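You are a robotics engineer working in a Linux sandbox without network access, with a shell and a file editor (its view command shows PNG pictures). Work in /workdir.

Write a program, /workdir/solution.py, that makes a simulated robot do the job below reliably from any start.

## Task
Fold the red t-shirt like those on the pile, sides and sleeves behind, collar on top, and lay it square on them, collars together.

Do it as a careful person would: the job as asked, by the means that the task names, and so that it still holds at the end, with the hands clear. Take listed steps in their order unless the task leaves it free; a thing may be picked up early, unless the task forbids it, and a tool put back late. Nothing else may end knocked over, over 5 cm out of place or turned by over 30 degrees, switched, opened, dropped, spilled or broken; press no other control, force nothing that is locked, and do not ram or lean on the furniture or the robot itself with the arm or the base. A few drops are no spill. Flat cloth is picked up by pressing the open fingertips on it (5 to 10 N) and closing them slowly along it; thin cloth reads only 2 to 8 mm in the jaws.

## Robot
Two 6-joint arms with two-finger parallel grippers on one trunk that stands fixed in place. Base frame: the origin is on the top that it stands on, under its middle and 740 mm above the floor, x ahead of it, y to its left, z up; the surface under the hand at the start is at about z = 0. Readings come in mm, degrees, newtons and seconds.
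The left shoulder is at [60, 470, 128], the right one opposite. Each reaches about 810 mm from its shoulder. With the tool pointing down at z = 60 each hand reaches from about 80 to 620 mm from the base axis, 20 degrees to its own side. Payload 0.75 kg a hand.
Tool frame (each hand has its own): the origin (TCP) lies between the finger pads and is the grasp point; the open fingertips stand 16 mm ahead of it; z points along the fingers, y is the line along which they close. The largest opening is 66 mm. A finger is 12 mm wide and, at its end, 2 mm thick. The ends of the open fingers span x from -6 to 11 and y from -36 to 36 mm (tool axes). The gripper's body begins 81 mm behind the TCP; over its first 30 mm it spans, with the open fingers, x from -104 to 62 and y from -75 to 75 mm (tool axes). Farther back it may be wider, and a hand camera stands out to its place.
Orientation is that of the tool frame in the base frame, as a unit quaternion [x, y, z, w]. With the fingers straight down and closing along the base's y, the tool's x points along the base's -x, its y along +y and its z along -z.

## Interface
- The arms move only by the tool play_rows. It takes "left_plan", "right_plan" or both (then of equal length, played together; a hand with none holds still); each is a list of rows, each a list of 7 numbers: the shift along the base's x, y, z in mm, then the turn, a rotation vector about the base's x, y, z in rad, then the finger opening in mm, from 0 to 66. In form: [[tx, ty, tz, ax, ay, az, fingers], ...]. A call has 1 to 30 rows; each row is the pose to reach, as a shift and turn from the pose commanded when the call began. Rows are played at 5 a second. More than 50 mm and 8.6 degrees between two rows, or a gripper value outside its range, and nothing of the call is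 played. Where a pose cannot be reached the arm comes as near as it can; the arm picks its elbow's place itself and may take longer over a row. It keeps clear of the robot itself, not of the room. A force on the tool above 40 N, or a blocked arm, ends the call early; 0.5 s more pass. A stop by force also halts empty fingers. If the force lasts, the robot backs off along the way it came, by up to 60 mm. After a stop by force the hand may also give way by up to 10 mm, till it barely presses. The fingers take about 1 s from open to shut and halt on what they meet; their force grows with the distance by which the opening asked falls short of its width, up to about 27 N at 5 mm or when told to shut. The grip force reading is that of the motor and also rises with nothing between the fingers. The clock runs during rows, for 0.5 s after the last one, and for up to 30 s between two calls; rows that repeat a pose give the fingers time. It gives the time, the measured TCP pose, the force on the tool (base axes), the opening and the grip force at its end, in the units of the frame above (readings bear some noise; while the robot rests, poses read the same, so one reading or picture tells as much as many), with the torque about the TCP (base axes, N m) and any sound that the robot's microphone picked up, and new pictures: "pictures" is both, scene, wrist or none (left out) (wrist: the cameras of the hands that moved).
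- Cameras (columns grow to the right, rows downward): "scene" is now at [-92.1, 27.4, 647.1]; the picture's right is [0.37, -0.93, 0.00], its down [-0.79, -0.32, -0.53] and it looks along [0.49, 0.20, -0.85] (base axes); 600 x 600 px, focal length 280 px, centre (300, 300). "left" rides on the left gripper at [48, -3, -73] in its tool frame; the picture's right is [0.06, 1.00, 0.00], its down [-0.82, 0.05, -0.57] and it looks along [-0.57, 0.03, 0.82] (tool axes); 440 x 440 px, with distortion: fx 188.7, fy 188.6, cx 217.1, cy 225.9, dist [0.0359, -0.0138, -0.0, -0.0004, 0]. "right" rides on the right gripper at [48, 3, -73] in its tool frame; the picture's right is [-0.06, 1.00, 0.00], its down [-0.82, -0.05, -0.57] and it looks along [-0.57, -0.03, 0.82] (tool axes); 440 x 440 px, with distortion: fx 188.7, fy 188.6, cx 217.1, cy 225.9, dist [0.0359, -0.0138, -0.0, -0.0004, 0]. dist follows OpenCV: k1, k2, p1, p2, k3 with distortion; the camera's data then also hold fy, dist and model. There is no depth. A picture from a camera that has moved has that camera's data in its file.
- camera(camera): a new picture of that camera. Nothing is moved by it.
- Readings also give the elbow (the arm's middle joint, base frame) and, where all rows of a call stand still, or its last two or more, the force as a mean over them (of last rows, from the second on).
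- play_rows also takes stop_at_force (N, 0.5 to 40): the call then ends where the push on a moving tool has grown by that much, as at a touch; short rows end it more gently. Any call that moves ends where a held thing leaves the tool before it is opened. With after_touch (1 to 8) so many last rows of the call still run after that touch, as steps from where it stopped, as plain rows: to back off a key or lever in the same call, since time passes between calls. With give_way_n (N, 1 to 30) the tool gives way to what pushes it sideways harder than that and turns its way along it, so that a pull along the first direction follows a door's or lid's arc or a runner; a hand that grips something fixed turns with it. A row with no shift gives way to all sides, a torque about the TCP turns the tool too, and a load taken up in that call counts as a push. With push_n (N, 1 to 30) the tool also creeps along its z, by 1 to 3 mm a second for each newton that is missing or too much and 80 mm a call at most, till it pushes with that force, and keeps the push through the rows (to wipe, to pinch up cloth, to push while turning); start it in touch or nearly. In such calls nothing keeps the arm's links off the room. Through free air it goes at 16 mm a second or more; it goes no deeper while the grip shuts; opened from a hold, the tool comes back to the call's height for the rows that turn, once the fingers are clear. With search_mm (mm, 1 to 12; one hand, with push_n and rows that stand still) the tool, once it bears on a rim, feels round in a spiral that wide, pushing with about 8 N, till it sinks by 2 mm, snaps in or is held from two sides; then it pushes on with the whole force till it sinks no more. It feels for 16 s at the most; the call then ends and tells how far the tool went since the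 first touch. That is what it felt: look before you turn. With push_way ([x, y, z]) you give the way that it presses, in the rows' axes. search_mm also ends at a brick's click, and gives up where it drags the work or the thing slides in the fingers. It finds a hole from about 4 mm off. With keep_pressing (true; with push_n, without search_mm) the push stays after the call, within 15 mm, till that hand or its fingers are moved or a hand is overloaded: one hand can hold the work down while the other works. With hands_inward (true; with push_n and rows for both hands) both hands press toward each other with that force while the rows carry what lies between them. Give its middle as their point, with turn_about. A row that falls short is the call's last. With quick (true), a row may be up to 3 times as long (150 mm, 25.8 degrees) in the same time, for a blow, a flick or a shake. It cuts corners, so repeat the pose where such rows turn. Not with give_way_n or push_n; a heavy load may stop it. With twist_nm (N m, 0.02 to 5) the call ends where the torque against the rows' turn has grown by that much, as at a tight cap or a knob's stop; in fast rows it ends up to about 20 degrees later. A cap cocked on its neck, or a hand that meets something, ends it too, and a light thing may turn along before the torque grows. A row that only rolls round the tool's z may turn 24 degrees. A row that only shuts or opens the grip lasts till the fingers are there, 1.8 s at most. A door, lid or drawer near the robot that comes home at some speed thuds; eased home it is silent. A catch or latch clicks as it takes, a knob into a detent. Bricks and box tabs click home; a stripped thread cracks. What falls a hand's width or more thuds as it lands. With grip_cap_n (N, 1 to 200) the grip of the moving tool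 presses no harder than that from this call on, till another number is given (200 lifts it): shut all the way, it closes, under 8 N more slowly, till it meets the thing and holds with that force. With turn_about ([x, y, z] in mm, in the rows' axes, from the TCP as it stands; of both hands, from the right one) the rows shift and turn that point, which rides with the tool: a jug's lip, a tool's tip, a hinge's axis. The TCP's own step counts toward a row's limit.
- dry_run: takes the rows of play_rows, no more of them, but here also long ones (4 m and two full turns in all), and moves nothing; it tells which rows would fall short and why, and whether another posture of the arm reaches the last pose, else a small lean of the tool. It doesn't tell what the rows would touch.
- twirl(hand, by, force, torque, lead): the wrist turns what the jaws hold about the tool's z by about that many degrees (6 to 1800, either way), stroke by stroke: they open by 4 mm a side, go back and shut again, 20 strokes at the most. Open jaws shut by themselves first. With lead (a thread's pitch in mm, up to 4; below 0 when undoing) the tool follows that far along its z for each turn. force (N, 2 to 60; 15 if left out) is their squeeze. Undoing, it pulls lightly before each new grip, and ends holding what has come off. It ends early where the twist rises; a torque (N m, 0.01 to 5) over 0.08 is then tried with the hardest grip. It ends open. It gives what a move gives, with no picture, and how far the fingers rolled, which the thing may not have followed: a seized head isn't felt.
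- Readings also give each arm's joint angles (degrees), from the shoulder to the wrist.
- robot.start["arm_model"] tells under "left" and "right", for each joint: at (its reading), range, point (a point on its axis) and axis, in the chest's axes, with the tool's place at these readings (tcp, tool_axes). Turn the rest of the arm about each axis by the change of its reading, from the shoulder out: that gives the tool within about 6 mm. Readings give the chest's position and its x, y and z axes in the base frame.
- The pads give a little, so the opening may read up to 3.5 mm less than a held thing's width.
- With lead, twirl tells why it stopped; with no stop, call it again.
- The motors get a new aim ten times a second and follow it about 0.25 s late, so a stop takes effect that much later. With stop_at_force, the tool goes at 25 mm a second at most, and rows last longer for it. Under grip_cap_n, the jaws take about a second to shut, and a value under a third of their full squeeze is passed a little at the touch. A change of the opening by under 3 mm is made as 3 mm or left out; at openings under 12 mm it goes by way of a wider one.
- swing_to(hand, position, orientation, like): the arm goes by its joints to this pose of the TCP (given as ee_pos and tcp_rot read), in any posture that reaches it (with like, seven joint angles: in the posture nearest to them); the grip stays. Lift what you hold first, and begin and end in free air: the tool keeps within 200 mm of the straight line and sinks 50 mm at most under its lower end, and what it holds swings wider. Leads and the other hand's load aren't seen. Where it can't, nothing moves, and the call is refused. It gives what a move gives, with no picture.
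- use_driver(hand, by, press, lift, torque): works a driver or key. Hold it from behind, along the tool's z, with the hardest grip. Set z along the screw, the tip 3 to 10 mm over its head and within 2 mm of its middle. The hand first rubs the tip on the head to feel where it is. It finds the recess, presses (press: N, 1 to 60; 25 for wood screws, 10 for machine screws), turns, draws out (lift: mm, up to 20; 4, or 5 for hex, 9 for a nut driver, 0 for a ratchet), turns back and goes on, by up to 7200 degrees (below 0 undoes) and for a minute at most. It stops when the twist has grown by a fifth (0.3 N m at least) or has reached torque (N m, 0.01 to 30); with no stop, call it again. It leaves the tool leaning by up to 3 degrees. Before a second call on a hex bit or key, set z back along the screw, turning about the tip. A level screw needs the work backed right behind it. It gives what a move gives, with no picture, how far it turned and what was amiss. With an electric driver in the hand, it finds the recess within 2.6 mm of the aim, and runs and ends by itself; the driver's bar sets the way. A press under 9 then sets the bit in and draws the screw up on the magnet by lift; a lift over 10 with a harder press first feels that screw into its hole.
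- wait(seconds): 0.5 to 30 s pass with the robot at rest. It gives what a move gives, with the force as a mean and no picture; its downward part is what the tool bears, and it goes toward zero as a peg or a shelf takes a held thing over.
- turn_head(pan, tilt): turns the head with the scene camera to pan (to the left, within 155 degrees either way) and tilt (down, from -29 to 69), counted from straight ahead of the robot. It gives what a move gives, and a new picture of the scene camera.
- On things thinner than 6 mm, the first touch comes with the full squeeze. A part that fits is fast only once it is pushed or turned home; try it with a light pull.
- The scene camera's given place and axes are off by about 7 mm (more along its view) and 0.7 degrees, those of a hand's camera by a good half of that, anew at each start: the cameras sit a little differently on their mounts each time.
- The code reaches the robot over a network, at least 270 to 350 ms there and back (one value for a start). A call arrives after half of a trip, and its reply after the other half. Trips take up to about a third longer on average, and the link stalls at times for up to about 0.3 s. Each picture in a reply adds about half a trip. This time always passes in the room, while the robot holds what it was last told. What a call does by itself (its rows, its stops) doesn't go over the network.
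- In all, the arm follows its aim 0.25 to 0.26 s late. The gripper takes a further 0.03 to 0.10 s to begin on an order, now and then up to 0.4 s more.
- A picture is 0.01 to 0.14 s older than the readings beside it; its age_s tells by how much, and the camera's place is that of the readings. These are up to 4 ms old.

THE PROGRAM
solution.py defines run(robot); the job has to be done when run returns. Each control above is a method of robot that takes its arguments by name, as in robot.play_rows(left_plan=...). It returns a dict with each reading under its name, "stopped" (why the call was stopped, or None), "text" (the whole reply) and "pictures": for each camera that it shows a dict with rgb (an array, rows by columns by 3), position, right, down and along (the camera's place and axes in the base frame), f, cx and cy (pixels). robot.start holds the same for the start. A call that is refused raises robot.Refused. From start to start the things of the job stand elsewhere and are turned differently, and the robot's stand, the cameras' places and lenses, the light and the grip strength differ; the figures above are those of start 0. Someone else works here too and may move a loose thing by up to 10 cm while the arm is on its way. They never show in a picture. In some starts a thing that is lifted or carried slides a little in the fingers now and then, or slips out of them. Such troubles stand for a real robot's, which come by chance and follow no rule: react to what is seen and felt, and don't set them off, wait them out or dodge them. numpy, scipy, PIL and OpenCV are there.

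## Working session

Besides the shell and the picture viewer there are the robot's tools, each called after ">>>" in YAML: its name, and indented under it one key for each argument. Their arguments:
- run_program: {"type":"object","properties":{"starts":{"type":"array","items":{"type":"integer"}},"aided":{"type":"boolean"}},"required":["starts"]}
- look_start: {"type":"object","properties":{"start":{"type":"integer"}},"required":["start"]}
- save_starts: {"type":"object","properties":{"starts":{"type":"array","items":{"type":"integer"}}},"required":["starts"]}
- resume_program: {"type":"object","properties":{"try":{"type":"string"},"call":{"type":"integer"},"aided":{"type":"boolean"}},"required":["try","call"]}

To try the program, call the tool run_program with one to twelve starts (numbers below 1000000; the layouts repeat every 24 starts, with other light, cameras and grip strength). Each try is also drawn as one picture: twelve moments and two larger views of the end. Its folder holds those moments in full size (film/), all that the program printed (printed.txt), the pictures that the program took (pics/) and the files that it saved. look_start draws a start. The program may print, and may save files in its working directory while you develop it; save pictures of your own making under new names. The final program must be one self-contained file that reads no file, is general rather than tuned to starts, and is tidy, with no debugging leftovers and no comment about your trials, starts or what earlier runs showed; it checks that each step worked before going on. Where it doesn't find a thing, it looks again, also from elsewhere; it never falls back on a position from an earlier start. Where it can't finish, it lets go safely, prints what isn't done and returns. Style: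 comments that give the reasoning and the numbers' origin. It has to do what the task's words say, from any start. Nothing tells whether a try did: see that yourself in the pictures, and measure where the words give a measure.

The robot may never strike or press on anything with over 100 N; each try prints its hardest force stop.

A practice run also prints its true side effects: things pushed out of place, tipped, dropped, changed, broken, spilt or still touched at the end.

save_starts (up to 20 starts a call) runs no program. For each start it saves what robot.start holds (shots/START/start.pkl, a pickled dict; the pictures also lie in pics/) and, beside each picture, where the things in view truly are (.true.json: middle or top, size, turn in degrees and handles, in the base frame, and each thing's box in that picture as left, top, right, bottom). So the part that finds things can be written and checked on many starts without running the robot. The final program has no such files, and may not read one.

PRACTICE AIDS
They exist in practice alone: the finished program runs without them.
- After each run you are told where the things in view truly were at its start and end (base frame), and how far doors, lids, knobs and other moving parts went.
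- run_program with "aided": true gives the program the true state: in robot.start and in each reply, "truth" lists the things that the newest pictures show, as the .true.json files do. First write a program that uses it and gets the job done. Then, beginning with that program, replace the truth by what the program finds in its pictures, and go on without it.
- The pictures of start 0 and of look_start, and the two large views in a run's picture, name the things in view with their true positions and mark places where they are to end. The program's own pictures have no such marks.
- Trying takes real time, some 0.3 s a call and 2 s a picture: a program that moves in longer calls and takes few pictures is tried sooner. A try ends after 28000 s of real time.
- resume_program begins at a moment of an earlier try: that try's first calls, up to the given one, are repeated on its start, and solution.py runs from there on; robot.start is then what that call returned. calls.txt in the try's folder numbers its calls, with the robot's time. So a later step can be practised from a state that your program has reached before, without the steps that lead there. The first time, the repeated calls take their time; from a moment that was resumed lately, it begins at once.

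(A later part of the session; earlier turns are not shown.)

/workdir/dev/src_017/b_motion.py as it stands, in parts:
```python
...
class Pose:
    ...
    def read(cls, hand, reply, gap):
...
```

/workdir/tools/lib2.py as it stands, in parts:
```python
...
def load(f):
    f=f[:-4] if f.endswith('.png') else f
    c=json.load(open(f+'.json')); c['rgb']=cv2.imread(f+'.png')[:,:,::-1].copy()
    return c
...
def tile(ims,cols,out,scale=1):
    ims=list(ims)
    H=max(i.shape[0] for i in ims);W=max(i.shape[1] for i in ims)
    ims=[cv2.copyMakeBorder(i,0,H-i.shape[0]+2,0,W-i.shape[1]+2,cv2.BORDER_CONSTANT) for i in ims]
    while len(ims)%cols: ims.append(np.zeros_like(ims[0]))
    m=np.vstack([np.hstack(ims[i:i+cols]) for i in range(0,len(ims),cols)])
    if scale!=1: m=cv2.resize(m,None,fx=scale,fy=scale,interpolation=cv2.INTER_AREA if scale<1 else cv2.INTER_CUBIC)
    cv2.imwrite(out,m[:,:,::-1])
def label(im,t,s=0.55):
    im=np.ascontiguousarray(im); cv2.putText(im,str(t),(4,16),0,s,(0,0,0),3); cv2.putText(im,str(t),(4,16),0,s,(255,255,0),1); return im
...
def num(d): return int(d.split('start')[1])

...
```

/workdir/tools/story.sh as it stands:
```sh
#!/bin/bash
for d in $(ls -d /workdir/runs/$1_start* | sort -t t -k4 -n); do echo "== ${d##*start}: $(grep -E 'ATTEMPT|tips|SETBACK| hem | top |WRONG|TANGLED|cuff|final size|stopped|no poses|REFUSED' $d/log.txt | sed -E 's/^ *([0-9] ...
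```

View /workdir/out/a.png

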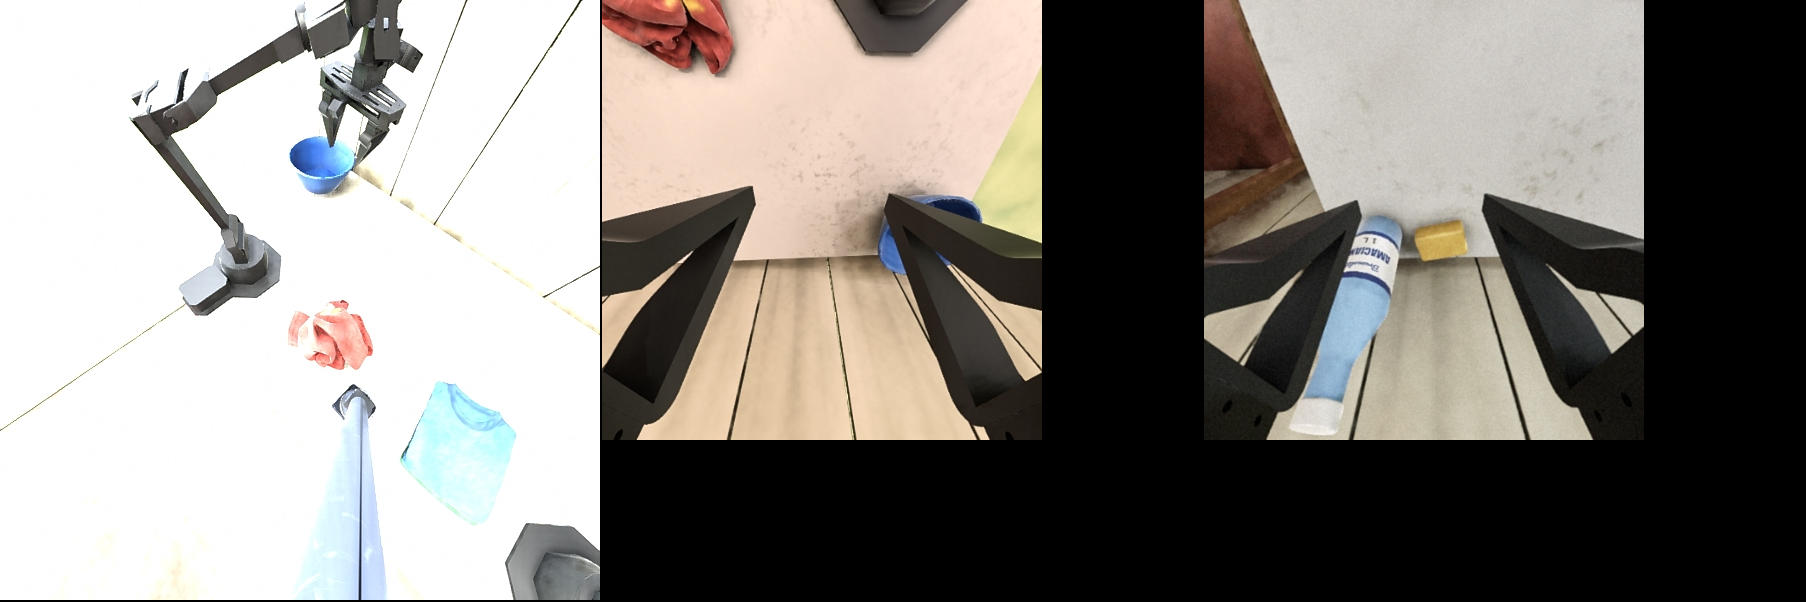

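>>> save_starts:
  starts: [2000,2001,2002,2003,2004,2005,2006,2007,2008,2009,2010,2011,2012,2013,2014,2015,2016,2017,2018,2019]

```text
shots/2000: start.pkl, pics/000_scene.true.json, pics/000_right.true.json, pics/000_left.true.json
shots/2001: start.pkl, pics/000_scene.true.json, pics/000_right.true.json, pics/000_left.true.json
shots/2002: start.pkl, pics/000_scene.true.json, pics/000_right.true.json, pics/000_left.true.json
shots/2003: start.pkl, pics/000_scene.true.json, pics/000_right.true.json, pics/000_left.true.json
shots/2004: start.pkl, pics/000_scene.true.json, pics/000_right.true.json, pics/000_left.true.json
shots/2005: start.pkl, pics/000_scene.true.json, pics/000_right.true.json, pics/000_left.true.json
shots/2006: start.pkl, pics/000_scene.true.json, pics/000_right.true.json, pics/000_left.true.json
shots/2007: start.pkl, pics/000_scene.true.json, pics/000_right.true.json, pics/000_left.true.json
shots/2008: start.pkl, pics/000_scene.true.json, pics/000_right.true.json, pics/000_left.true.json
shots/2009: start.pkl, pics/000_scene.true.json, pics/000_right.true.json, pics/000_left.true.json
shots/2010: start.pkl, pics/000_scene.true.json, pics/000_right.true.json, pics/000_left.true.json
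shots/2011: start.pkl, pics/000_scene.true.json, pics/000_right.true.json, pics/000_left.true.json
shots/2012: start.pkl, pics/000_scene.true.json, pics/000_right.true.json, pics/000_left.true.json
shots/2013: start.pkl, pics/000_scene.true.json, pics/000_right.true.json, pics/000_left.true.json
shots/2014: start.pkl, pics/000_scene.true.json, pics/000_right.true.json, pics/000_left.true.json
shots/2015: start.pkl, pics/000_scene.true.json, pics/000_right.true.json, pics/000_left.true.json
shots/2016: start.pkl, pics/000_scene.true.json, pics/000_right.true.json, pics/000_left.true.json
shots/2017: start.pkl, pics/000_scene.true.json, pics/000_right.true.json, pics/000_left.true.json
shots/2018: start.pkl, pics/000_scene.true.json, pics/000_right.true.json, pics/000_left.true.json
shots/2019: start.pkl, pics/000_scene.true.json, pics/000_right.true.json, pics/000_left.true.json
```

>>> save_starts:
  starts: [2020,2021,2022,2023,2024,2025,2026,2027,2028,2029,2030,2031,2032,2033,2034,2035,2036,2037,2038,2039]

```text
shots/2020: start.pkl, pics/000_scene.true.json, pics/000_right.true.json, pics/000_left.true.json
shots/2021: start.pkl, pics/000_scene.true.json, pics/000_right.true.json, pics/000_left.true.json
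shots/2022: start.pkl, pics/000_scene.true.json, pics/000_right.true.json, pics/000_left.true.json
shots/2023: start.pkl, pics/000_scene.true.json, pics/000_right.true.json, pics/000_left.true.json
shots/2024: start.pkl, pics/000_scene.true.json, pics/000_right.true.json, pics/000_left.true.json
shots/2025: start.pkl, pics/000_scene.true.json, pics/000_right.true.json, pics/000_left.true.json
shots/2026: start.pkl, pics/000_scene.true.json, pics/000_right.true.json, pics/000_left.true.json
shots/2027: start.pkl, pics/000_scene.true.json, pics/000_right.true.json, pics/000_left.true.json
shots/2028: start.pkl, pics/000_scene.true.json, pics/000_right.true.json, pics/000_left.true.json
shots/2029: start.pkl, pics/000_scene.true.json, pics/000_right.true.json, pics/000_left.true.json
shots/2030: start.pkl, pics/000_scene.true.json, pics/000_right.true.json, pics/000_left.true.json
shots/2031: start.pkl, pics/000_scene.true.json, pics/000_right.true.json, pics/000_left.true.json
shots/2032: start.pkl, pics/000_scene.true.json, pics/000_right.true.json, pics/000_left.true.json
shots/2033: start.pkl, pics/000_scene.true.json, pics/000_right.true.json, pics/000_left.true.json
shots/2034: start.pkl, pics/000_scene.true.json, pics/000_right.true.json, pics/000_left.true.json
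shots/2035: start.pkl, pics/000_scene.true.json, pics/000_right.true.json, pics/000_left.true.json
shots/2036: start.pkl, pics/000_scene.true.json, pics/000_right.true.json, pics/000_left.true.json
shots/2037: start.pkl, pics/000_scene.true.json, pics/000_right.true.json, pics/000_left.true.json
shots/2038: start.pkl, pics/000_scene.true.json, pics/000_right.true.json, pics/000_left.true.json
shots/2039: start.pkl, pics/000_scene.true.json, pics/000_right.true.json, pics/000_left.true.json
```

>>> save_starts:
  starts: [2040,2041,2042,2043,2044,2045,2046,2047,2048,2049,2050,2051,2052,2053,2054,2055,2056,2057,2058,2059]

```text
shots/2040: start.pkl, pics/000_scene.true.json, pics/000_right.true.json, pics/000_left.true.json
shots/2041: start.pkl, pics/000_scene.true.json, pics/000_right.true.json, pics/000_left.true.json
shots/2042: start.pkl, pics/000_scene.true.json, pics/000_right.true.json, pics/000_left.true.json
shots/2043: start.pkl, pics/000_scene.true.json, pics/000_right.true.json, pics/000_left.true.json
shots/2044: start.pkl, pics/000_scene.true.json, pics/000_right.true.json, pics/000_left.true.json
shots/2045: start.pkl, pics/000_scene.true.json, pics/000_right.true.json, pics/000_left.true.json
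shots/2046: start.pkl, pics/000_scene.true.json, pics/000_right.true.json, pics/000_left.true.json
shots/2047: start.pkl, pics/000_scene.true.json, pics/000_right.true.json, pics/000_left.true.json
shots/2048: start.pkl, pics/000_scene.true.json, pics/000_right.true.json, pics/000_left.true.json
shots/2049: start.pkl, pics/000_scene.true.json, pics/000_right.true.json, pics/000_left.true.json
shots/2050: start.pkl, pics/000_scene.true.json, pics/000_right.true.json, pics/000_left.true.json
shots/2051: start.pkl, pics/000_scene.true.json, pics/000_right.true.json, pics/000_left.true.json
shots/2052: start.pkl, pics/000_scene.true.json, pics/000_right.true.json, pics/000_left.true.json
shots/2053: start.pkl, pics/000_scene.true.json, pics/000_right.true.json, pics/000_left.true.json
shots/2054: start.pkl, pics/000_scene.true.json, pics/000_right.true.json, pics/000_left.true.json
shots/2055: start.pkl, pics/000_scene.true.json, pics/000_right.true.json, pics/000_left.true.json
shots/2056: start.pkl, pics/000_scene.true.json, pics/000_right.true.json, pics/000_left.true.json
shots/2057: start.pkl, pics/000_scene.true.json, pics/000_right.true.json, pics/000_left.true.json
shots/2058: start.pkl, pics/000_scene.true.json, pics/000_right.true.json, pics/000_left.true.json
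shots/2059: start.pkl, pics/000_scene.true.json, pics/000_right.true.json, pics/000_left.true.json
```

>>> save_starts:
  starts: [2060,2061,2062,2063,2064,2065,2066,2067,2068,2069,2070,2071,2072,2073,2074,2075,2076,2077,2078,2079]

```text
shots/2060: start.pkl, pics/000_scene.true.json, pics/000_right.true.json, pics/000_left.true.json
shots/2061: start.pkl, pics/000_scene.true.json, pics/000_right.true.json, pics/000_left.true.json
shots/2062: start.pkl, pics/000_scene.true.json, pics/000_right.true.json, pics/000_left.true.json
shots/2063: start.pkl, pics/000_scene.true.json, pics/000_right.true.json, pics/000_left.true.json
shots/2064: start.pkl, pics/000_scene.true.json, pics/000_right.true.json, pics/000_left.true.json
shots/2065: start.pkl, pics/000_scene.true.json, pics/000_right.true.json, pics/000_left.true.json
shots/2066: start.pkl, pics/000_scene.true.json, pics/000_right.true.json, pics/000_left.true.json
shots/2067: start.pkl, pics/000_scene.true.json, pics/000_right.true.json, pics/000_left.true.json
shots/2068: start.pkl, pics/000_scene.true.json, pics/000_right.true.json, pics/000_left.true.json
shots/2069: start.pkl, pics/000_scene.true.json, pics/000_right.true.json, pics/000_left.true.json
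shots/2070: start.pkl, pics/000_scene.true.json, pics/000_right.true.json, pics/000_left.true.json
shots/2071: start.pkl, pics/000_scene.true.json, pics/000_right.true.json, pics/000_left.true.json
shots/2072: start.pkl, pics/000_scene.true.json, pics/000_right.true.json, pics/000_left.true.json
shots/2073: start.pkl, pics/000_scene.true.json, pics/000_right.true.json, pics/000_left.true.json
shots/2074: start.pkl, pics/000_scene.true.json, pics/000_right.true.json, pics/000_left.true.json
shots/2075: start.pkl, pics/000_scene.true.json, pics/000_right.true.json, pics/000_left.true.json
shots/2076: start.pkl, pics/000_scene.true.json, pics/000_right.true.json, pics/000_left.true.json
shots/2077: start.pkl, pics/000_scene.true.json, pics/000_right.true.json, pics/000_left.true.json
shots/2078: start.pkl, pics/000_scene.true.json, pics/000_right.true.json, pics/000_left.true.json
shots/2079: start.pkl, pics/000_scene.true.json, pics/000_right.true.json, pics/000_left.true.json
```

```bash
cd /workdir; cat > /tmp/expo.py <<'E'
exec(open('/workdir/tools/lib2.py').read())
ims=[];rows=[]
dirs={int(d.split('/')[-1]):d for d in glob.glob('shots/*')}
for d in glob.glob('runs/*'): dirs.setdefault(num(d),d)
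for n,d in sorted(dirs.items()):
    try: c=load(d+'/pics/000_scene')
    except Exception as e: print(n,e); continue
    r=c['rgb']; 
    o=[]
    for k in ('scene','left','right'):
        r=load(d+'/pics/000_'+k)['rgb']; o+=[round(float((r.min(-1)>250).mean()),2),round(float((r.max(-1)>250).mean()),2),int(np.median(r))]
    rows.append((n,d,o,np.round(c['position']),c['f']))
rows.sort(key=lambda r:-r[2][2]-100*r[2][0])
print(len(rows))
for r in rows[:14]+rows[-10:]: print(r[0],r[2],r[3],r[4])
print('far cams',[r[0] for r in rows if np.linalg.norm(r[3])>900])
tile([label(cv2.resize(load(r[1]+'/pics/000_scene')['rgb'],(300,300),interpolation=cv2.INTER_AREA),r[0]) for r in rows[:12]+rows[-6:]],6,'out/a.png')
print(sorted([(max(r[2][3],r[2][6]),max(r[2][4],r[2][7]),r[0]) for r in rows])[-6:], sorted([(min(r[2][5],r[2][8]),r[0]) for r in rows])[:6])
E
python3 /tmp/expo.py
```

```text
144
49 [0.81, 0.9, 255, 0.0, 0.05, 195, 0.0, 0.0, 185] [-115.   50.  641.] 255.7
2025 [0.18, 0.26, 190, 0.0, 0.0, 161, 0.0, 0.01, 171] [-116.   39.  635.] 289.5
1 [0.04, 0.06, 188, 0.0, 0.0, 201, 0.0, 0.0, 191] [-104.   28.  637.] 277.7
12 [0.02, 0.05, 185, 0.0, 0.0, 188, 0.0, 0.02, 182] [-96.  21. 642.] 289.8
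2011 [0.0, 0.0, 183, 0.0, 0.19, 210, 0.0, 0.0, 183] [-102.   36.  642.] 288.5
2030 [0.0, 0.06, 183, 0.04, 0.07, 219, 0.0, 0.0, 180] [-96.  28. 643.] 231.1
1004 [0.0, 0.03, 175, 0.0, 0.0, 170, 0.0, 0.0, 176] [-118.   42.  634.] 243.4
2072 [0.0, 0.09, 174, 0.0, 0.05, 216, 0.0, 0.02, 186] [-113.   35.  635.] 249.5
41 [0.0, 0.0, 172, 0.15, 0.23, 219, 0.0, 0.0, 168] [-90.  38. 655.] 255.2
2001 [0.0, 0.0, 168, 0.0, 0.0, 194, 0.0, 0.0, 150] [-113.   35.  635.] 310.5
27 [0.0, 0.0, 167, 0.0, 0.0, 190, 0.01, 0.05, 203] [-104.   42.  644.] 238.8
2016 [0.0, 0.07, 166, 0.0, 0.0, 170, 0.0, 0.0, 153] [-96.  27. 643.] 265.8
2038 [0.0, 0.0, 163, 0.0, 0.0, 180, 0.0, 0.0, 147] [-107.   33.  638.] 270.7
2046 [0.0, 0.01, 163, 0.0, 0.0, 135, 0.0, 0.0, 145] [-94.  34. 648.] 240.8
2040 [0.0, 0.0, 124, 0.0, 0.0, 152, 0.0, 0.0, 130] [-95.  20. 642.] 278.1
2005 [0.0, 0.0, 123, 0.0, 0.0, 126, 0.0, 0.0, 128] [-118.   42.  635.] 287.4
32 [0.0, 0.0, 122, 0.0, 0.0, 168, 0.0, 0.0, 110] [-108.   28.  635.] 261.5
2023 [0.0, 0.0, 122, 0.0, 0.0, 147, 0.0, 0.02, 162] [-120.   43.  635.] 264.9
18 [0.0, 0.0, 121, 0.0, 0.0, 139, 0.0, 0.0, 127] [-109.   46.  642.] 305.6
24 [0.0, 0.0, 117, 0.0, 0.0, 165, 0.0, 0.0, 129] [-98.  30. 643.] 281.6
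2054 [0.0, 0.0, 116, 0.0, 0.0, 162, 0.0, 0.0, 123] [-104.   20.  634.] 278.4
2017 [0.0, 0.0, 113, 0.0, 0.0, 151, 0.0, 0.0, 133] [-116.   42.  636.] 254.9
2 [0.0, 0.0, 61, 0.0, 0.0, 151, 0.0, 0.0, 103] [-4.104e+03  3.000e+00  1.366e+03] 342.3
2022 [0.0, 0.0, 30, 0.0, 0.0, 129, 0.0, 0.0, 129] [-3782.  -279.  1282.] 305.1
far cams [2, 2022]
[(0.02, 0.05, 2004), (0.04, 0.07, 2030), (0.05, 0.1, 1010), (0.09, 0.21, 2064), (0.1, 0.18, 2075), (0.15, 0.23, 41)] [(103, 2), (110, 32), (117, 29), (118, 2078), (119, 2018), (120, 2012)]
```

View /workdir/out/a.png

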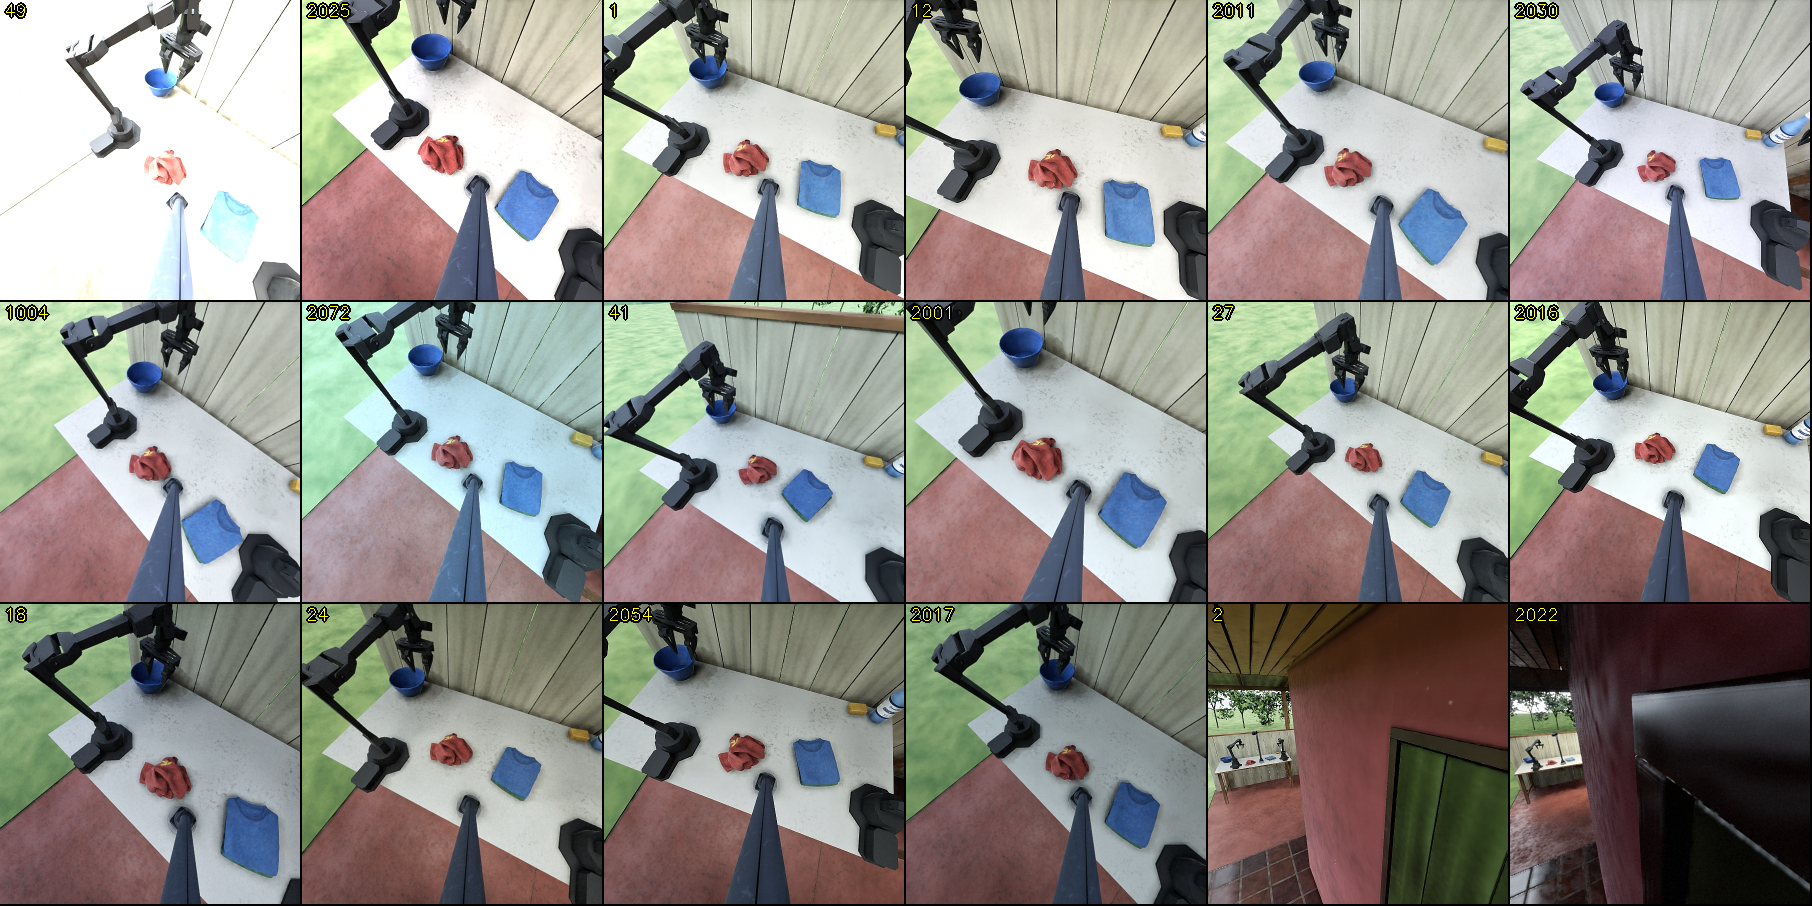

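```bash
cd /workdir; for r in 015 016 017; do for d in $(ls -d runs/${r}_start* | sort -t t -k4 -n); do echo "== $d"; awk '/see the half fold/{f=1} f' $d/log.txt | grep -E 'half fold|pinch |pinched|lifted|final size' | head -8 | sed -E 's/^ *[0-9.]+ #[0-9]+ //; s/real [0-9]+ //; s/guess.*//; s/\[\[-?[0-9]+, -?[0-9]+, -?[0-9]+\].*//; s/from \[[^]]*\] -?[0-9]+//' | cut -c1-190; done; done | grep -v '^lifted' | head -230
```

```text
== runs/015_start11
see the half fold [101.   6.] 6  4.4 [[-86.0, -82.0, nan, nan, nan], [80.0, 78.0, nan, nan, nan]] [[15.0, 10.0, 8.0], [215.0, 216.0, 218.0]]
pinch left [303.  83.] closing 6 yaw -84 [  1. -14.] 
pinched l [302.  79.  12.] F[ 0.  0. 11.] w5.6/26.8
pinch right [314. -34.] closing 6 yaw 96 [-3. 35.] 
pinched r [316. -30.  15.] F[ 0.  2. 10.] w3.4/27.0
see the half fold [239. 199.] -4  6.4 [[-85.0, -76.0, nan, nan, nan], [88.0, 85.0, nan, nan, nan]] [[6.0, 9.0, 9.0], [182.0, 186.0, 168.0]]
pinch left [410. 252.] closing -4 yaw -94 [ -1. -21.] 
== runs/015_start12
see the half fold [ 63. 162.] -28  4.8 [[-84.0, -78.0, nan, nan, nan], [79.0, 86.0, nan, nan, nan]] [[9.0, 0.0, 2.0], [216.0, 216.0, 220.0]]
pinch left [277. 120.] closing -28 yaw -118 [-16. -31.] 
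pinched l [282. 117.  13.] F[ 0. -0.  9.] w6.7/25.2
pinch right [223.  17.] closing -28 yaw 62 [10. 19.] 
pinched r [227.  16.  10.] F[-1. -1. 10.] w5.5/24.7
final size [13.  0.] turn 0 off [[-14.0, -14.0, -2.0, -1.0], [-9.0, -9.0, -9.0, -9.0]] proud [1. 4. 1. 2.]
pinch left [ 111. -135.] closing -141 yaw -51 [  9. -11.] 
== runs/015_start13
== runs/015_start15
see the half fold [ 76. 122.] -16  3.4 [[-89.0, -84.0, nan, nan, nan], [76.0, 83.0, nan, nan, nan]] [[14.0, 9.0, 3.0], [215.0, 216.0, 218.0]]
pinch left [295. 126.] closing -16 yaw -106 [-10. -34.] 
pinched l [294. 127.  12.] F[ 0. -1. 10.] w6.4/25.7
pinch right [260.   5.] closing -16 yaw 62 [3. 6.] 
pinched r [260.   5.   4.] F[-2. -2.  9.] w4.8/25.9
final size [-7. -2.] turn 0 off [[10.0, 10.0, 3.0, 3.0], [-3.0, -5.0, -4.0, -6.0]] proud [ 5.  2.  1. 10.]
pinch left [ 131. -217.] closing 61 yaw -57 [ 19. -29.] 
== runs/015_start16
see the half fold [ 86. 170.] -42  3.5 [[-85.0, -76.0, nan, nan, nan], [80.0, 86.0, nan, nan, nan]] [[10.0, 10.0, 12.0], [214.0, 214.0, 216.0]]
pinch left [283.  79.] closing -42 yaw 36 [0. 0.] 
pinched l [293.  82.   7.] F[-0.  4.  9.] w5.0/33.1
pinch right [204.  -8.] closing -42 yaw 48 [14. 16.] 
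pinched r [204.  -6.   5.] F[ 0.  3. 11.] w5.3/33.1
final size [ -6. -15.] turn 3 off [[6.0, -3.0, -1.0, -10.0], [-1.0, -17.0, 10.0, -5.0]] proud [ 6.  2.  3. 13.]
pinch left [  59. -117.] closing -83 yaw -31 [-3. -5.] 
== runs/015_start19
see the half fold [88. 16.] -4  3.4 [[-86.0, -82.0, nan, nan, nan], [84.0, 84.0, nan, nan, nan]] [[10.0, -1.0, -3.0], [211.0, 217.0, 214.0]]
pinch left [297.  63.] closing -4 yaw 86 [0. 0.] 
pinched l [297.  65.   8.] F[-0. -1.  9.] w7.6/9.3
pinch right [288. -62.] closing -4 yaw 86 [ 2. 28.] 
pinched r [285. -63.  -0.] F[ 0. -1. 10.] w2.2/33.5
final size [-12.  11.] turn -5 off [[7.0, 25.0, -6.0, 12.0], [0.0, 10.0, -19.0, -9.0]] proud [8. 9. 4. 1.]
pinch left [ 136. -148.] closing 177 yaw -93 [ -1. -14.] 
== runs/015_start21
== runs/015_start22
see the half fold [104. 107.] -12  6.1 [[-70.0, -68.0, nan, nan, nan], [88.0, 86.0, nan, nan, nan]] [[1.0, -2.0, -7.0], [213.0, 218.0, 217.0]]
pinch left [321. 126.] closing -12 yaw 66 [0. 0.] 
pinched l [325. 130.   5.] F[-1.  2.  9.] w3.9/33.4
pinch right [296.  15.] closing -12 yaw 78 [ 6. 27.] 
pinched r [297.  19.  16.] F[-1. -0.  9.] w5.8/33.0
final size [125.  -8.] turn 7 off [[1.0, -21.0, 123.0, 102.0], [2.0, -8.0, 46.0, 36.0]] proud [   6.    5. -125.   11.]
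pinch left [  43. -224.] closing 44 yaw -75 [ -2. -37.] 
== runs/015_start25
see the half fold [ 69. 116.] -11  2.1 [[-89.0, -84.0, nan, nan, nan], [87.0, 84.0, nan, nan, nan]] [[16.0, 12.0, 7.0], [210.0, 213.0, 218.0]]
pinch left [283. 141.] closing -11 yaw -101 [ -3. -14.] 
pinched l [288. 139.  13.] F[ 2. -2. 11.] w6.5/30.9
pinch right [260.  17.] closing -11 yaw 79 [ 6. 34.] 
pinched r [262.  21.   5.] F[ 2.  4. 10.] w5.4/30.6
final size [-17.  -5.] turn -6 off [[10.0, 27.0, -8.0, 9.0], [13.0, 7.0, -7.0, -12.0]] proud [ 1. 13.  2.  5.]
pinch left [  30. -171.] closing -33 yaw -114 [ -8. -19.] 
== runs/015_start3
see the half fold [100.  83.] -13  3.6 [[-85.0, -85.0, nan, nan, nan], [81.0, 78.0, nan, nan, nan]] [[9.0, -2.0, 2.0], [214.0, 216.0, 215.0]]
pinch left [314.  96.] closing -13 yaw -103 [ -5. -21.] 
pinched l [317.  95.  12.] F[ 2. -2. 10.] w5.2/33.5
pinch right [288. -24.] closing -13 yaw 77 [ 6. 27.] 
pinched r [291. -21.  12.] F[-1. -2. 11.] w5.0/33.4
final size [-8. -5.] turn 5 off [[10.0, -5.0, 1.0, -14.0], [-8.0, -14.0, 10.0, 4.0]] proud [4. 1. 3. 7.]
pinch left [243. -99.] closing -159 yaw -69 [ 3. -7.] 
== runs/015_start6
see the half fold [ 81. 182.] -20  5.0 [[-88.0, -86.0, nan, nan, nan], [69.0, 69.0, nan, nan, nan]] [[8.0, 9.0, 0.0], [223.0, 221.0, 213.0]]
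pinch left [297. 157.] closing -20 yaw -110 [ -7. -20.] 
pinched l [298. 155.  11.] F[-0.  1. 10.] w3.0/28.2
pinch right [257.  49.] closing -20 yaw 70 [12. 33.] 
pinched r [255.  50.   5.] F[-0.  1. 10.] w4.1/28.4
PILE MOVED [-3.  1.  8.] at pinched
final size [ 2. -3.] turn 5 off [[10.0, -6.0, 10.0, -6.0], [-12.0, -16.0, 7.0, 4.0]] proud [ 5. 11.  2.  3.]
== runs/015_start8
see the half fold [92. 96.] -14  4.7 [[-86.0, -84.0, nan, nan, nan], [74.0, 79.0, nan, nan, nan]] [[6.0, 5.0, 3.0], [219.0, 221.0, 215.0]]
pinch left [307. 103.] closing -14 yaw -104 [ -7. -27.] 
pinched l [307. 104.  13.] F[-0. -1. 10.] w3.6/24.9
pinch right [279. -14.] closing -14 yaw 76 [ 7. 27.] 
pinched r [280. -12.  10.] F[-4. -4. 10.] w5.5/25.2
final size [ 5. 11.] turn -1 off [[-11.0, -7.0, -6.0, -2.0], [-0.0, 11.0, -5.0, 6.0]] proud [7. 2. 2. 2.]
pinch left [ 207. -117.] closing -94 yaw -13 [20. -5.] 
== runs/016_start24
see the half fold [109. 168.] -20  5.5 [[-88.0, -87.0, nan, nan, nan], [68.0, 72.0, nan, nan, nan]] [[-12.0, -4.0, 4.0], [214.0, 217.0, 214.0]]
pinch left [321. 150.] closing -20 yaw 58 [ -7. -12.] 
pinched l [322. 149.  -0.] F[-1.  0.  7.] w6.5/9.7
pinch right [280.  37.] closing -20 yaw 70 [ 5. 13.] 
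pinched r [281.  42.  11.] F[-1. -1.  8.] w6.2/22.2
final size [3. 3.] turn 2 off [[-2.0, -8.0, 1.0, -6.0], [-12.0, -9.0, -4.0, -1.0]] proud [1. 2. 3. 9.]
pinch left [343. -80.] closing -148 yaw -58 [  8. -12.] 
== runs/016_start28
== runs/016_start29
see the half fold [ 84. 218.] -17  3.9 [[-86.0, -84.0, -59.0, nan, nan], [86.0, 86.0, 79.0, nan, nan]] [[3.0, 12.0, 10.0], [229.0, 231.0, 236.0]]
pinch left [317. 211.] closing -17 yaw 73 [ -6. -20.] 
pinched l [317. 210.   3.] F[-2.  1.  9.] w5.2/33.3
pinch right [280.  92.] closing -17 yaw 73 [ 4. 13.] 
pinched r [283. 100.  10.] F[ 2.  8. 10.] w4.3/33.1
final size [8. 1.] turn 2 off [[-3.0, -10.0, 5.0, -2.0], [-6.0, -5.0, 2.0, 3.0]] proud [2. 2. 5. 8.]
pinch left [187.   4.] closing -78 yaw 12 [0. 0.] 
== runs/016_start31
see the half fold [ 96. -25.] 6  3.4 [[-87.0, -84.0, nan, nan, nan], [87.0, 81.0, nan, nan, nan]] [[4.0, 4.0, -2.0], [218.0, 220.0, 218.0]]
pinch left [298.  55.] closing 6 yaw -84 [  3. -28.] 
pinched l [299.  51.  14.] F[ 0. -3.  9.] w6.0/32.9
pinch right [311. -64.] closing 6 yaw 96 [-3. 28.] 
pinched r [310. -60.  14.] F[-1. -1.  7.] w6.0/33.0
final size [6. 8.] turn 7 off [[10.0, -14.0, 15.0, -9.0], [-13.0, -6.0, 16.0, 22.0]] proud [2. 4. 3. 6.]
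pinch left [  98. -177.] closing -107 yaw -65 [  7. -28.] 
== runs/016_start33
see the half fold [ 52. 162.] -33  3.5 [[-86.0, -82.0, nan, nan, nan], [77.0, 81.0, nan, nan, nan]] [[7.0, 9.0, 6.0], [217.0, 216.0, 216.0]]
pinch left [260. 100.] closing -33 yaw 45 [0. 0.] 
pinched l [265. 104.  10.] F[0. 1. 8.] w5.2/32.2
pinch right [195.  -1.] closing -33 yaw 57 [15. 24.] 
pinched r [199.   5.  13.] F[-2. -2.  9.] w5.7/31.4
final size [-10. -12.] turn 7 off [[8.0, -11.0, -3.0, -23.0], [-8.0, -21.0, 17.0, 3.0]] proud [ 4.  1.  2. 12.]
pinch left [  17. -140.] closing -36 yaw 54 [ -8. -11.] 
== runs/016_start34
see the half fold [ 94. 151.] -26  3.8 [[-84.0, -84.0, nan, nan, nan], [83.0, 84.0, nan, nan, nan]] [[0.0, 2.0, 4.0], [214.0, 219.0, 222.0]]
pinch left [310. 116.] closing -26 yaw 52 [0. 0.] 
pinched l [315. 115.   8.] F[-0.  1. 11.] w6.5/33.0
pinch right [255.   3.] closing -26 yaw 64 [12. 25.] 
pinched r [255.   5.  10.] F[0. 2. 9.] w3.4/33.3
final size [5. 6.] turn 6 off [[-2.0, -21.0, 2.0, -17.0], [-11.0, -6.0, 12.0, 17.0]] proud [ 4.  3.  2. 10.]
pinch left [ -14. -161.] closing -47 yaw 43 [-20. -19.] 
== runs/016_start35
see the half fold [100.  14.] -2  2.6 [[-88.0, -85.0, nan, nan, nan], [83.0, 86.0, nan, nan, nan]] [[8.0, 6.0, 1.0], [215.0, 215.0, 221.0]]
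pinch left [312.  70.] closing -2 yaw -92 [ -1. -21.] 
pinched l [313.  67.  14.] F[ 2. -2.  9.] w4.6/33.0
pinch right [307. -57.] closing -2 yaw 88 [ 1. 28.] 
pinched r [306. -57.  13.] F[-4. -4. 11.] w5.1/33.1
final size [4. 2.] turn 0 off [[-14.0, -15.0, -10.0, -11.0], [5.0, 7.0, 6.0, 8.0]] proud [5. 2. 3. 5.]
pinch left [  21. -176.] closing -43 yaw -123 [-11. -18.] 
== runs/016_start38
see the half fold [ 91. 156.] -20  5.5 [[-87.0, -86.0, nan, nan, nan], [63.0, 70.0, nan, nan, nan]] [[3.0, 7.0, 1.0], [216.0, 220.0, 221.0]]
pinch left [305. 131.] closing -20 yaw -110 [-12. -33.] 
pinched l [309. 127.  15.] F[-0. -1. 10.] w5.6/32.5
pinch right [268.  26.] closing -20 yaw -98 [0. 0.] 
pinched r [272.  25.  -0.] F[ 1.  7. 10.] w4.9/33.6
final size [-0. -2.] turn -5 off [[-18.0, -1.0, -19.0, -2.0], [9.0, 6.0, -11.0, -14.0]] proud [ 3. 14.  0.  6.]
pinch left [234. -93.] closing -147 yaw -57 [  8. -12.] 
== runs/016_start41
see the half fold [132. 198.] -22  3.8 [[-87.0, -87.0, nan, nan, nan], [84.0, 86.0, nan, nan, nan]] [[-7.0, -3.0, -5.0], [213.0, 217.0, 217.0]]
pinch left [349. 183.] closing -22 yaw 68 [ -8. -20.] 
pinched l [351. 183.  10.] F[1. 0. 9.] w6.0/32.9
pinch right [300.  60.] closing -22 yaw 68 [ 5. 13.] 
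pinched r [304.  67.  11.] F[-0.  1.  9.] w4.3/32.5
final size [-6.  5.] turn 6 off [[8.0, -12.0, 1.0, -19.0], [-14.0, -10.0, 9.0, 13.0]] proud [1. 3. 1. 7.]
pinch left [194. -18.] closing -64 yaw 26 [0. 0.] 
== runs/016_start42
see the half fold [ 84. 123.] -14  4.6 [[-85.0, -78.0, nan, nan, nan], [79.0, 80.0, nan, nan, nan]] [[6.0, 8.0, 3.0], [215.0, 221.0, 218.0]]
pinch left [302. 132.] closing -14 yaw -104 [ -7. -27.] 
pinched l [308. 130.  16.] F[ 0. -1. 10.] w6.6/15.5
pinch right [273.  17.] closing -14 yaw -92 [0. 7.] 
pinched r [281.  22.  10.] F[ 5. 11. 10.] w4.4/31.5
final size [ 1. -8.] turn 0 off [[-7.0, -8.0, -7.0, -8.0], [8.0, -0.0, 9.0, 1.0]] proud [ 4.  7.  4. 13.]
pinch left [ 196. -120.] closing -104 yaw -34 [12. -8.] 
== runs/016_start44
see the half fold [ 72. 182.] -41  2.7 [[-87.0, -87.0, nan, nan, nan], [83.0, 90.0, nan, nan, nan]] [[-2.0, 10.0, 16.0], [214.0, 217.0, 220.0]]
pinch left [276.  99.] closing -41 yaw 49 [-5. -5.] 
pinched l [280.  96.   8.] F[-2.  2.  9.] w6.2/33.4
pinch right [188.  -4.] closing -41 yaw 49 [14. 16.] 
pinched r [185.  -4.   5.] F[-0.  2.  9.] w6.7/32.9
final size [ 5. 12.] turn 2 off [[-4.0, -11.0, 1.0, -5.0], [6.0, 18.0, 13.0, 25.0]] proud [3. 3. 1. 8.]
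pinch left [ -57. -186.] closing -62 yaw 38 [-28. -21.] 
== runs/016_start47
== runs/017_start27
see the half fold [90. 97.] -13  3.9 [[-85.0, -85.0, -84.0, nan, nan], [87.0, 83.0, 81.0, nan, nan]] [[11.0, 11.0, 2.0], [238.0, 236.0, 237.0]]
pinch left [328. 103.] closing -13 yaw 65 [-12. -25.] 
pinched l [334. 102.  12.] F[-1.  1. 10.] w3.4/25.0
pinch right [299. -19.] closing -13 yaw 77 [ 3. 14.] 
pinched r [301. -13.  13.] F[-1.  0. 10.] w4.2/25.5
final size [ 5. 34.] turn 3 off [[-3.0, -12.0, 2.0, -7.0], [-30.0, 4.0, -20.0, 14.0]] proud [ 2. 21.  3.  2.]
== runs/017_start30
see the half fold [108. 170.] -23  5.0 [[-81.0, -84.0, nan, nan, nan], [83.0, 83.0, nan, nan, nan]] [[-9.0, -7.0, -11.0], [214.0, 215.0, 213.0]]
pinch left [321. 144.] closing -23 yaw -113 [-14. -32.] 
pinched l [322. 141.  12.] F[ 0.  1. 10.] w1.9/31.2
pinch right [271.  31.] closing -23 yaw 67 [ 6. 13.] 
pinched r [272.  34.   4.] F[-0.  3.  8.] w3.8/30.5
final size [23. 29.] turn 5 off [[-12.0, -30.0, 10.0, -7.0], [-16.0, 13.0, 5.0, 33.0]] proud [5. 4. 2. 6.]
== runs/017_start32
see the half fold [ 92. 107.] -15  3.7 [[-91.0, -87.0, -82.0, nan, nan], [90.0, 87.0, 34.0, nan, nan]] [[9.0, 12.0, 5.0], [237.0, 232.0, 227.0]]
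pinch left [324. 113.] closing -15 yaw -105 [ -5. -20.] 
pinched l [329. 112.  13.] F[ 3. -3. 10.] w2.1/33.0
pinch right [291. -12.] closing -15 yaw -93 [0. 7.] 
pinched r [289. -12.   5.] F[-1. -1.  9.] w6.6/33.2
final size [13. 47.] turn -11 off [[-27.0, 15.0, -19.0, 24.0], [-8.0, 35.0, -52.0, -9.0]] proud [ 6. 20.  3.  5.]
== runs/017_start36
see the half fold [ 75. 175.] -32  3.9 [[-85.0, -83.0, nan, nan, nan], [71.0, 80.0, nan, nan, nan]] [[-1.0, 7.0, 10.0], [216.0, 216.0, 214.0]]
pinch left [282. 117.] closing -32 yaw -122 [-15. -24.] 
pinched l [286. 119.  10.] F[-1.  2. 10.] w4.9/33.3
pinch right [218.  14.] closing -32 yaw 58 [15. 24.] 
pinched r [221.  19.   9.] F[-1.  1. 11.] w4.7/33.2
final size [ 1. -1.] turn -2 off [[-8.0, -2.0, -7.0, -1.0], [0.0, -1.0, -7.0, -8.0]] proud [4. 3. 5. 7.]
== runs/017_start37
see the half fold [ 75. 179.] -44  3.9 [[-88.0, -80.0, nan, nan, nan], [88.0, 86.0, nan, nan, nan]] [[-8.0, 1.0, -3.0], [216.0, 216.0, 216.0]]
pinch left [269.  81.] closing -44 yaw 46 [-5. -5.] 
pinched l [273.  82.   1.] F[ 1. -1. 10.] w2.8/25.1
pinch right [183.  -8.] closing -44 yaw 46 [15. 15.] 
pinched r [185.  -8.   8.] F[ 0.  4. 10.] w5.6/25.1
final size [ 5. 29.] turn -3 off [[-13.0, -3.0, -9.0, 2.0], [-7.0, 22.0, -18.0, 11.0]] proud [ 2. 19.  3.  4.]
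== runs/017_start40
== runs/017_start43
see the half fold [ 83. 125.] -24  4.0 [[-82.0, -83.0, nan, nan, nan], [84.0, 85.0, nan, nan, nan]] [[3.0, 3.0, 0.0], [217.0, 221.0, 224.0]]
pinch left [303.  96.] closing -24 yaw 66 [-3. -6.] 
pinched l [302.  93.   8.] F[-2.  1. 10.] w5.7/33.0
pinch right [251. -21.] closing -24 yaw 66 [ 9. 19.] 
pinched r [246. -16.   6.] F[-1.  0. 10.] w3.0/32.7
final size [ 7. 14.] turn -1 off [[-10.0, -5.0, -3.0, 1.0], [13.0, 27.0, 8.0, 22.0]] proud [2. 5. 0. 1.]
== runs/017_start45
see the half fold [123. 173.] -19  6.0 [[-87.0, -86.0, nan, nan, nan], [69.0, 70.0, nan, nan, nan]] [[-12.0, -5.0, -3.0], [218.0, 217.0, 214.0]]
pinch left [336. 152.] closing -19 yaw -109 [-12. -33.] 
pinched l [337. 153.  12.] F[ 3. -1.  9.] w3.8/33.5
pinch right [298.  43.] closing -19 yaw 59 [15. 24.] 
pinched r [299.  46.  17.] F[-4. -4.  9.] w5.2/33.1
final size [-7.  3.] turn 2 off [[-5.0, -11.0, -12.0, -18.0], [4.0, 7.0, 11.0, 14.0]] proud [3. 2. 1. 8.]
== runs/017_start49
== runs/017_start59
== runs/017_start62
see the half fold [102. 106.] -14  3.0 [[-93.0, -87.0, nan, nan, nan], [93.0, 86.0, nan, nan, nan]] [[5.0, 6.0, -3.0], [215.0, 218.0, 220.0]]
pinch left [321. 119.] closing -14 yaw -104 [ -7. -27.] 
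pinched l [326. 120.  14.] F[-2.  2.  9.] w5.9/32.5
pinch right [291.  -7.] closing -14 yaw -92 [0. 7.] 
pinched r [296.  -9.  -1.] F[-2. -3.  9.] w0.0/19.5
pinch right [287.  -1.] closing -14 yaw -92 [0. 7.] 
pinched r [296.  -4.  -2.] F[ 0.  2. 10.] w2.4/33.1
== runs/017_start65
see the half fold [111. 229.] -27  4.1 [[-91.0, -87.0, -79.0, nan, nan], [90.0, 88.0, 7.0, nan, nan]] [[6.0, 11.0, 8.0], [235.0, 230.0, 224.0]]
pinch left [341. 191.] closing -27 yaw 63 [-10. -19.] 
pinched l [341. 189.  10.] F[-2.  2.  8.] w4.8/32.2
pinch right [278.  70.] closing -27 yaw 63 [ 6. 12.] 
pinched r [277.  75.  10.] F[-4. -6. 10.] w5.8/32.9
```

```bash
cd /workdir; cat tools/snaps.py; ls runs/017_start27 | grep snap | tr '\n' ' '; python3 tools/snaps.py 017 'the_half_fold,0' 'pinchl,-1' 'pinchr,-1' -s 27,30,32,37,43,62,36,45,65 -c 9 -k 1.0
```

```text
# usage: snaps.py run tag[,nth] ... : tiles the debug snapshots; one row per start unless -c is given
import argparse,re
exec(open('/workdir/tools/lib2.py').read())
ap=argparse.ArgumentParser(); ap.add_argument('run',type=int); ap.add_argument('tags',nargs='+'); ap.add_argument('-s',default=''); ap.add_argument('-c',type=int,default=0)
ap.add_argument('-k',type=float,default=1); ap.add_argument('-o',default='out/a.png'); ap.add_argument('-p',action='store_true')
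a=ap.parse_args(); ims=[]
for d in runs(a.run):
    if a.s and str(num(d)) not in a.s.split(','): continue
    for tag in a.tags:
        t,_,n=tag.partition(','); fs=sorted(f for f in glob.glob(d+'/snap_*.jpg') if re.fullmatch(t,os.path.basename(f)[9:-4]))
        if n: fs=fs[int(n):][:1]
        for f in fs: ims.append(label(cv2.imread(f)[:,:,::-1].copy(),f'{num(d)} {os.path.basename(f)[5:-4].lstrip("0")}',0.42))
        if not fs and a.p: ims.append(np.zeros((10,10,3),np.uint8))
tile(ims,a.c or 4,a.o,a.k)
snap_001_top.jpg snap_002_corner.jpg snap_003_pinchl.jpg snap_004_trail.jpg snap_005_pinchr.jpg snap_006_hem.jpg snap_007_pinchr.jpg snap_008_top.jpg snap_009_pinchl.jpg snap_010_the_first_side.jpg snap_011_pinchr.jpg snap_012_pinchl.jpg snap_013_the_second_side.jpg snap_014_the_second_side.jpg snap_015_the_second_side.jpg snap_016_pinchl.jpg snap_017_pinchr.jpg snap_018_the_half_fold.jpg snap_019_pinchl.jpg snap_020_pinchr.jpg snap_021_rawlifted.jpg snap_022_held.jpg snap_023_the_shirt_on_the_pile.jpg snap_024_final.jpg snap_025_wrist.jpg 
```

```bash
cd /workdir; cat > /tmp/pp.py <<'E'
exec(open('/workdir/tools/lib2.py').read())
ims=[]
for r,s in [(17,27),(17,30),(17,32),(17,37),(15,6),(17,45),(17,36),(17,65),(17,62),(17,43)]:
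    d=f'runs/{r:03d}_start{s}'; fs=sorted(glob.glob(d+'/snap_*.jpg')); k=[i for i,f in enumerate(fs) if 'half_fold' in f][0]
    im=cv2.imread(fs[k+1])[:,:,::-1]
    ims.append(label(cv2.resize(im,None,fx=3,fy=3,interpolation=cv2.INTER_CUBIC),f'{r} {s}'))
tile(ims,5,'out/a.png')
E
python3 /tmp/pp.py
```

```text
(no output)
```

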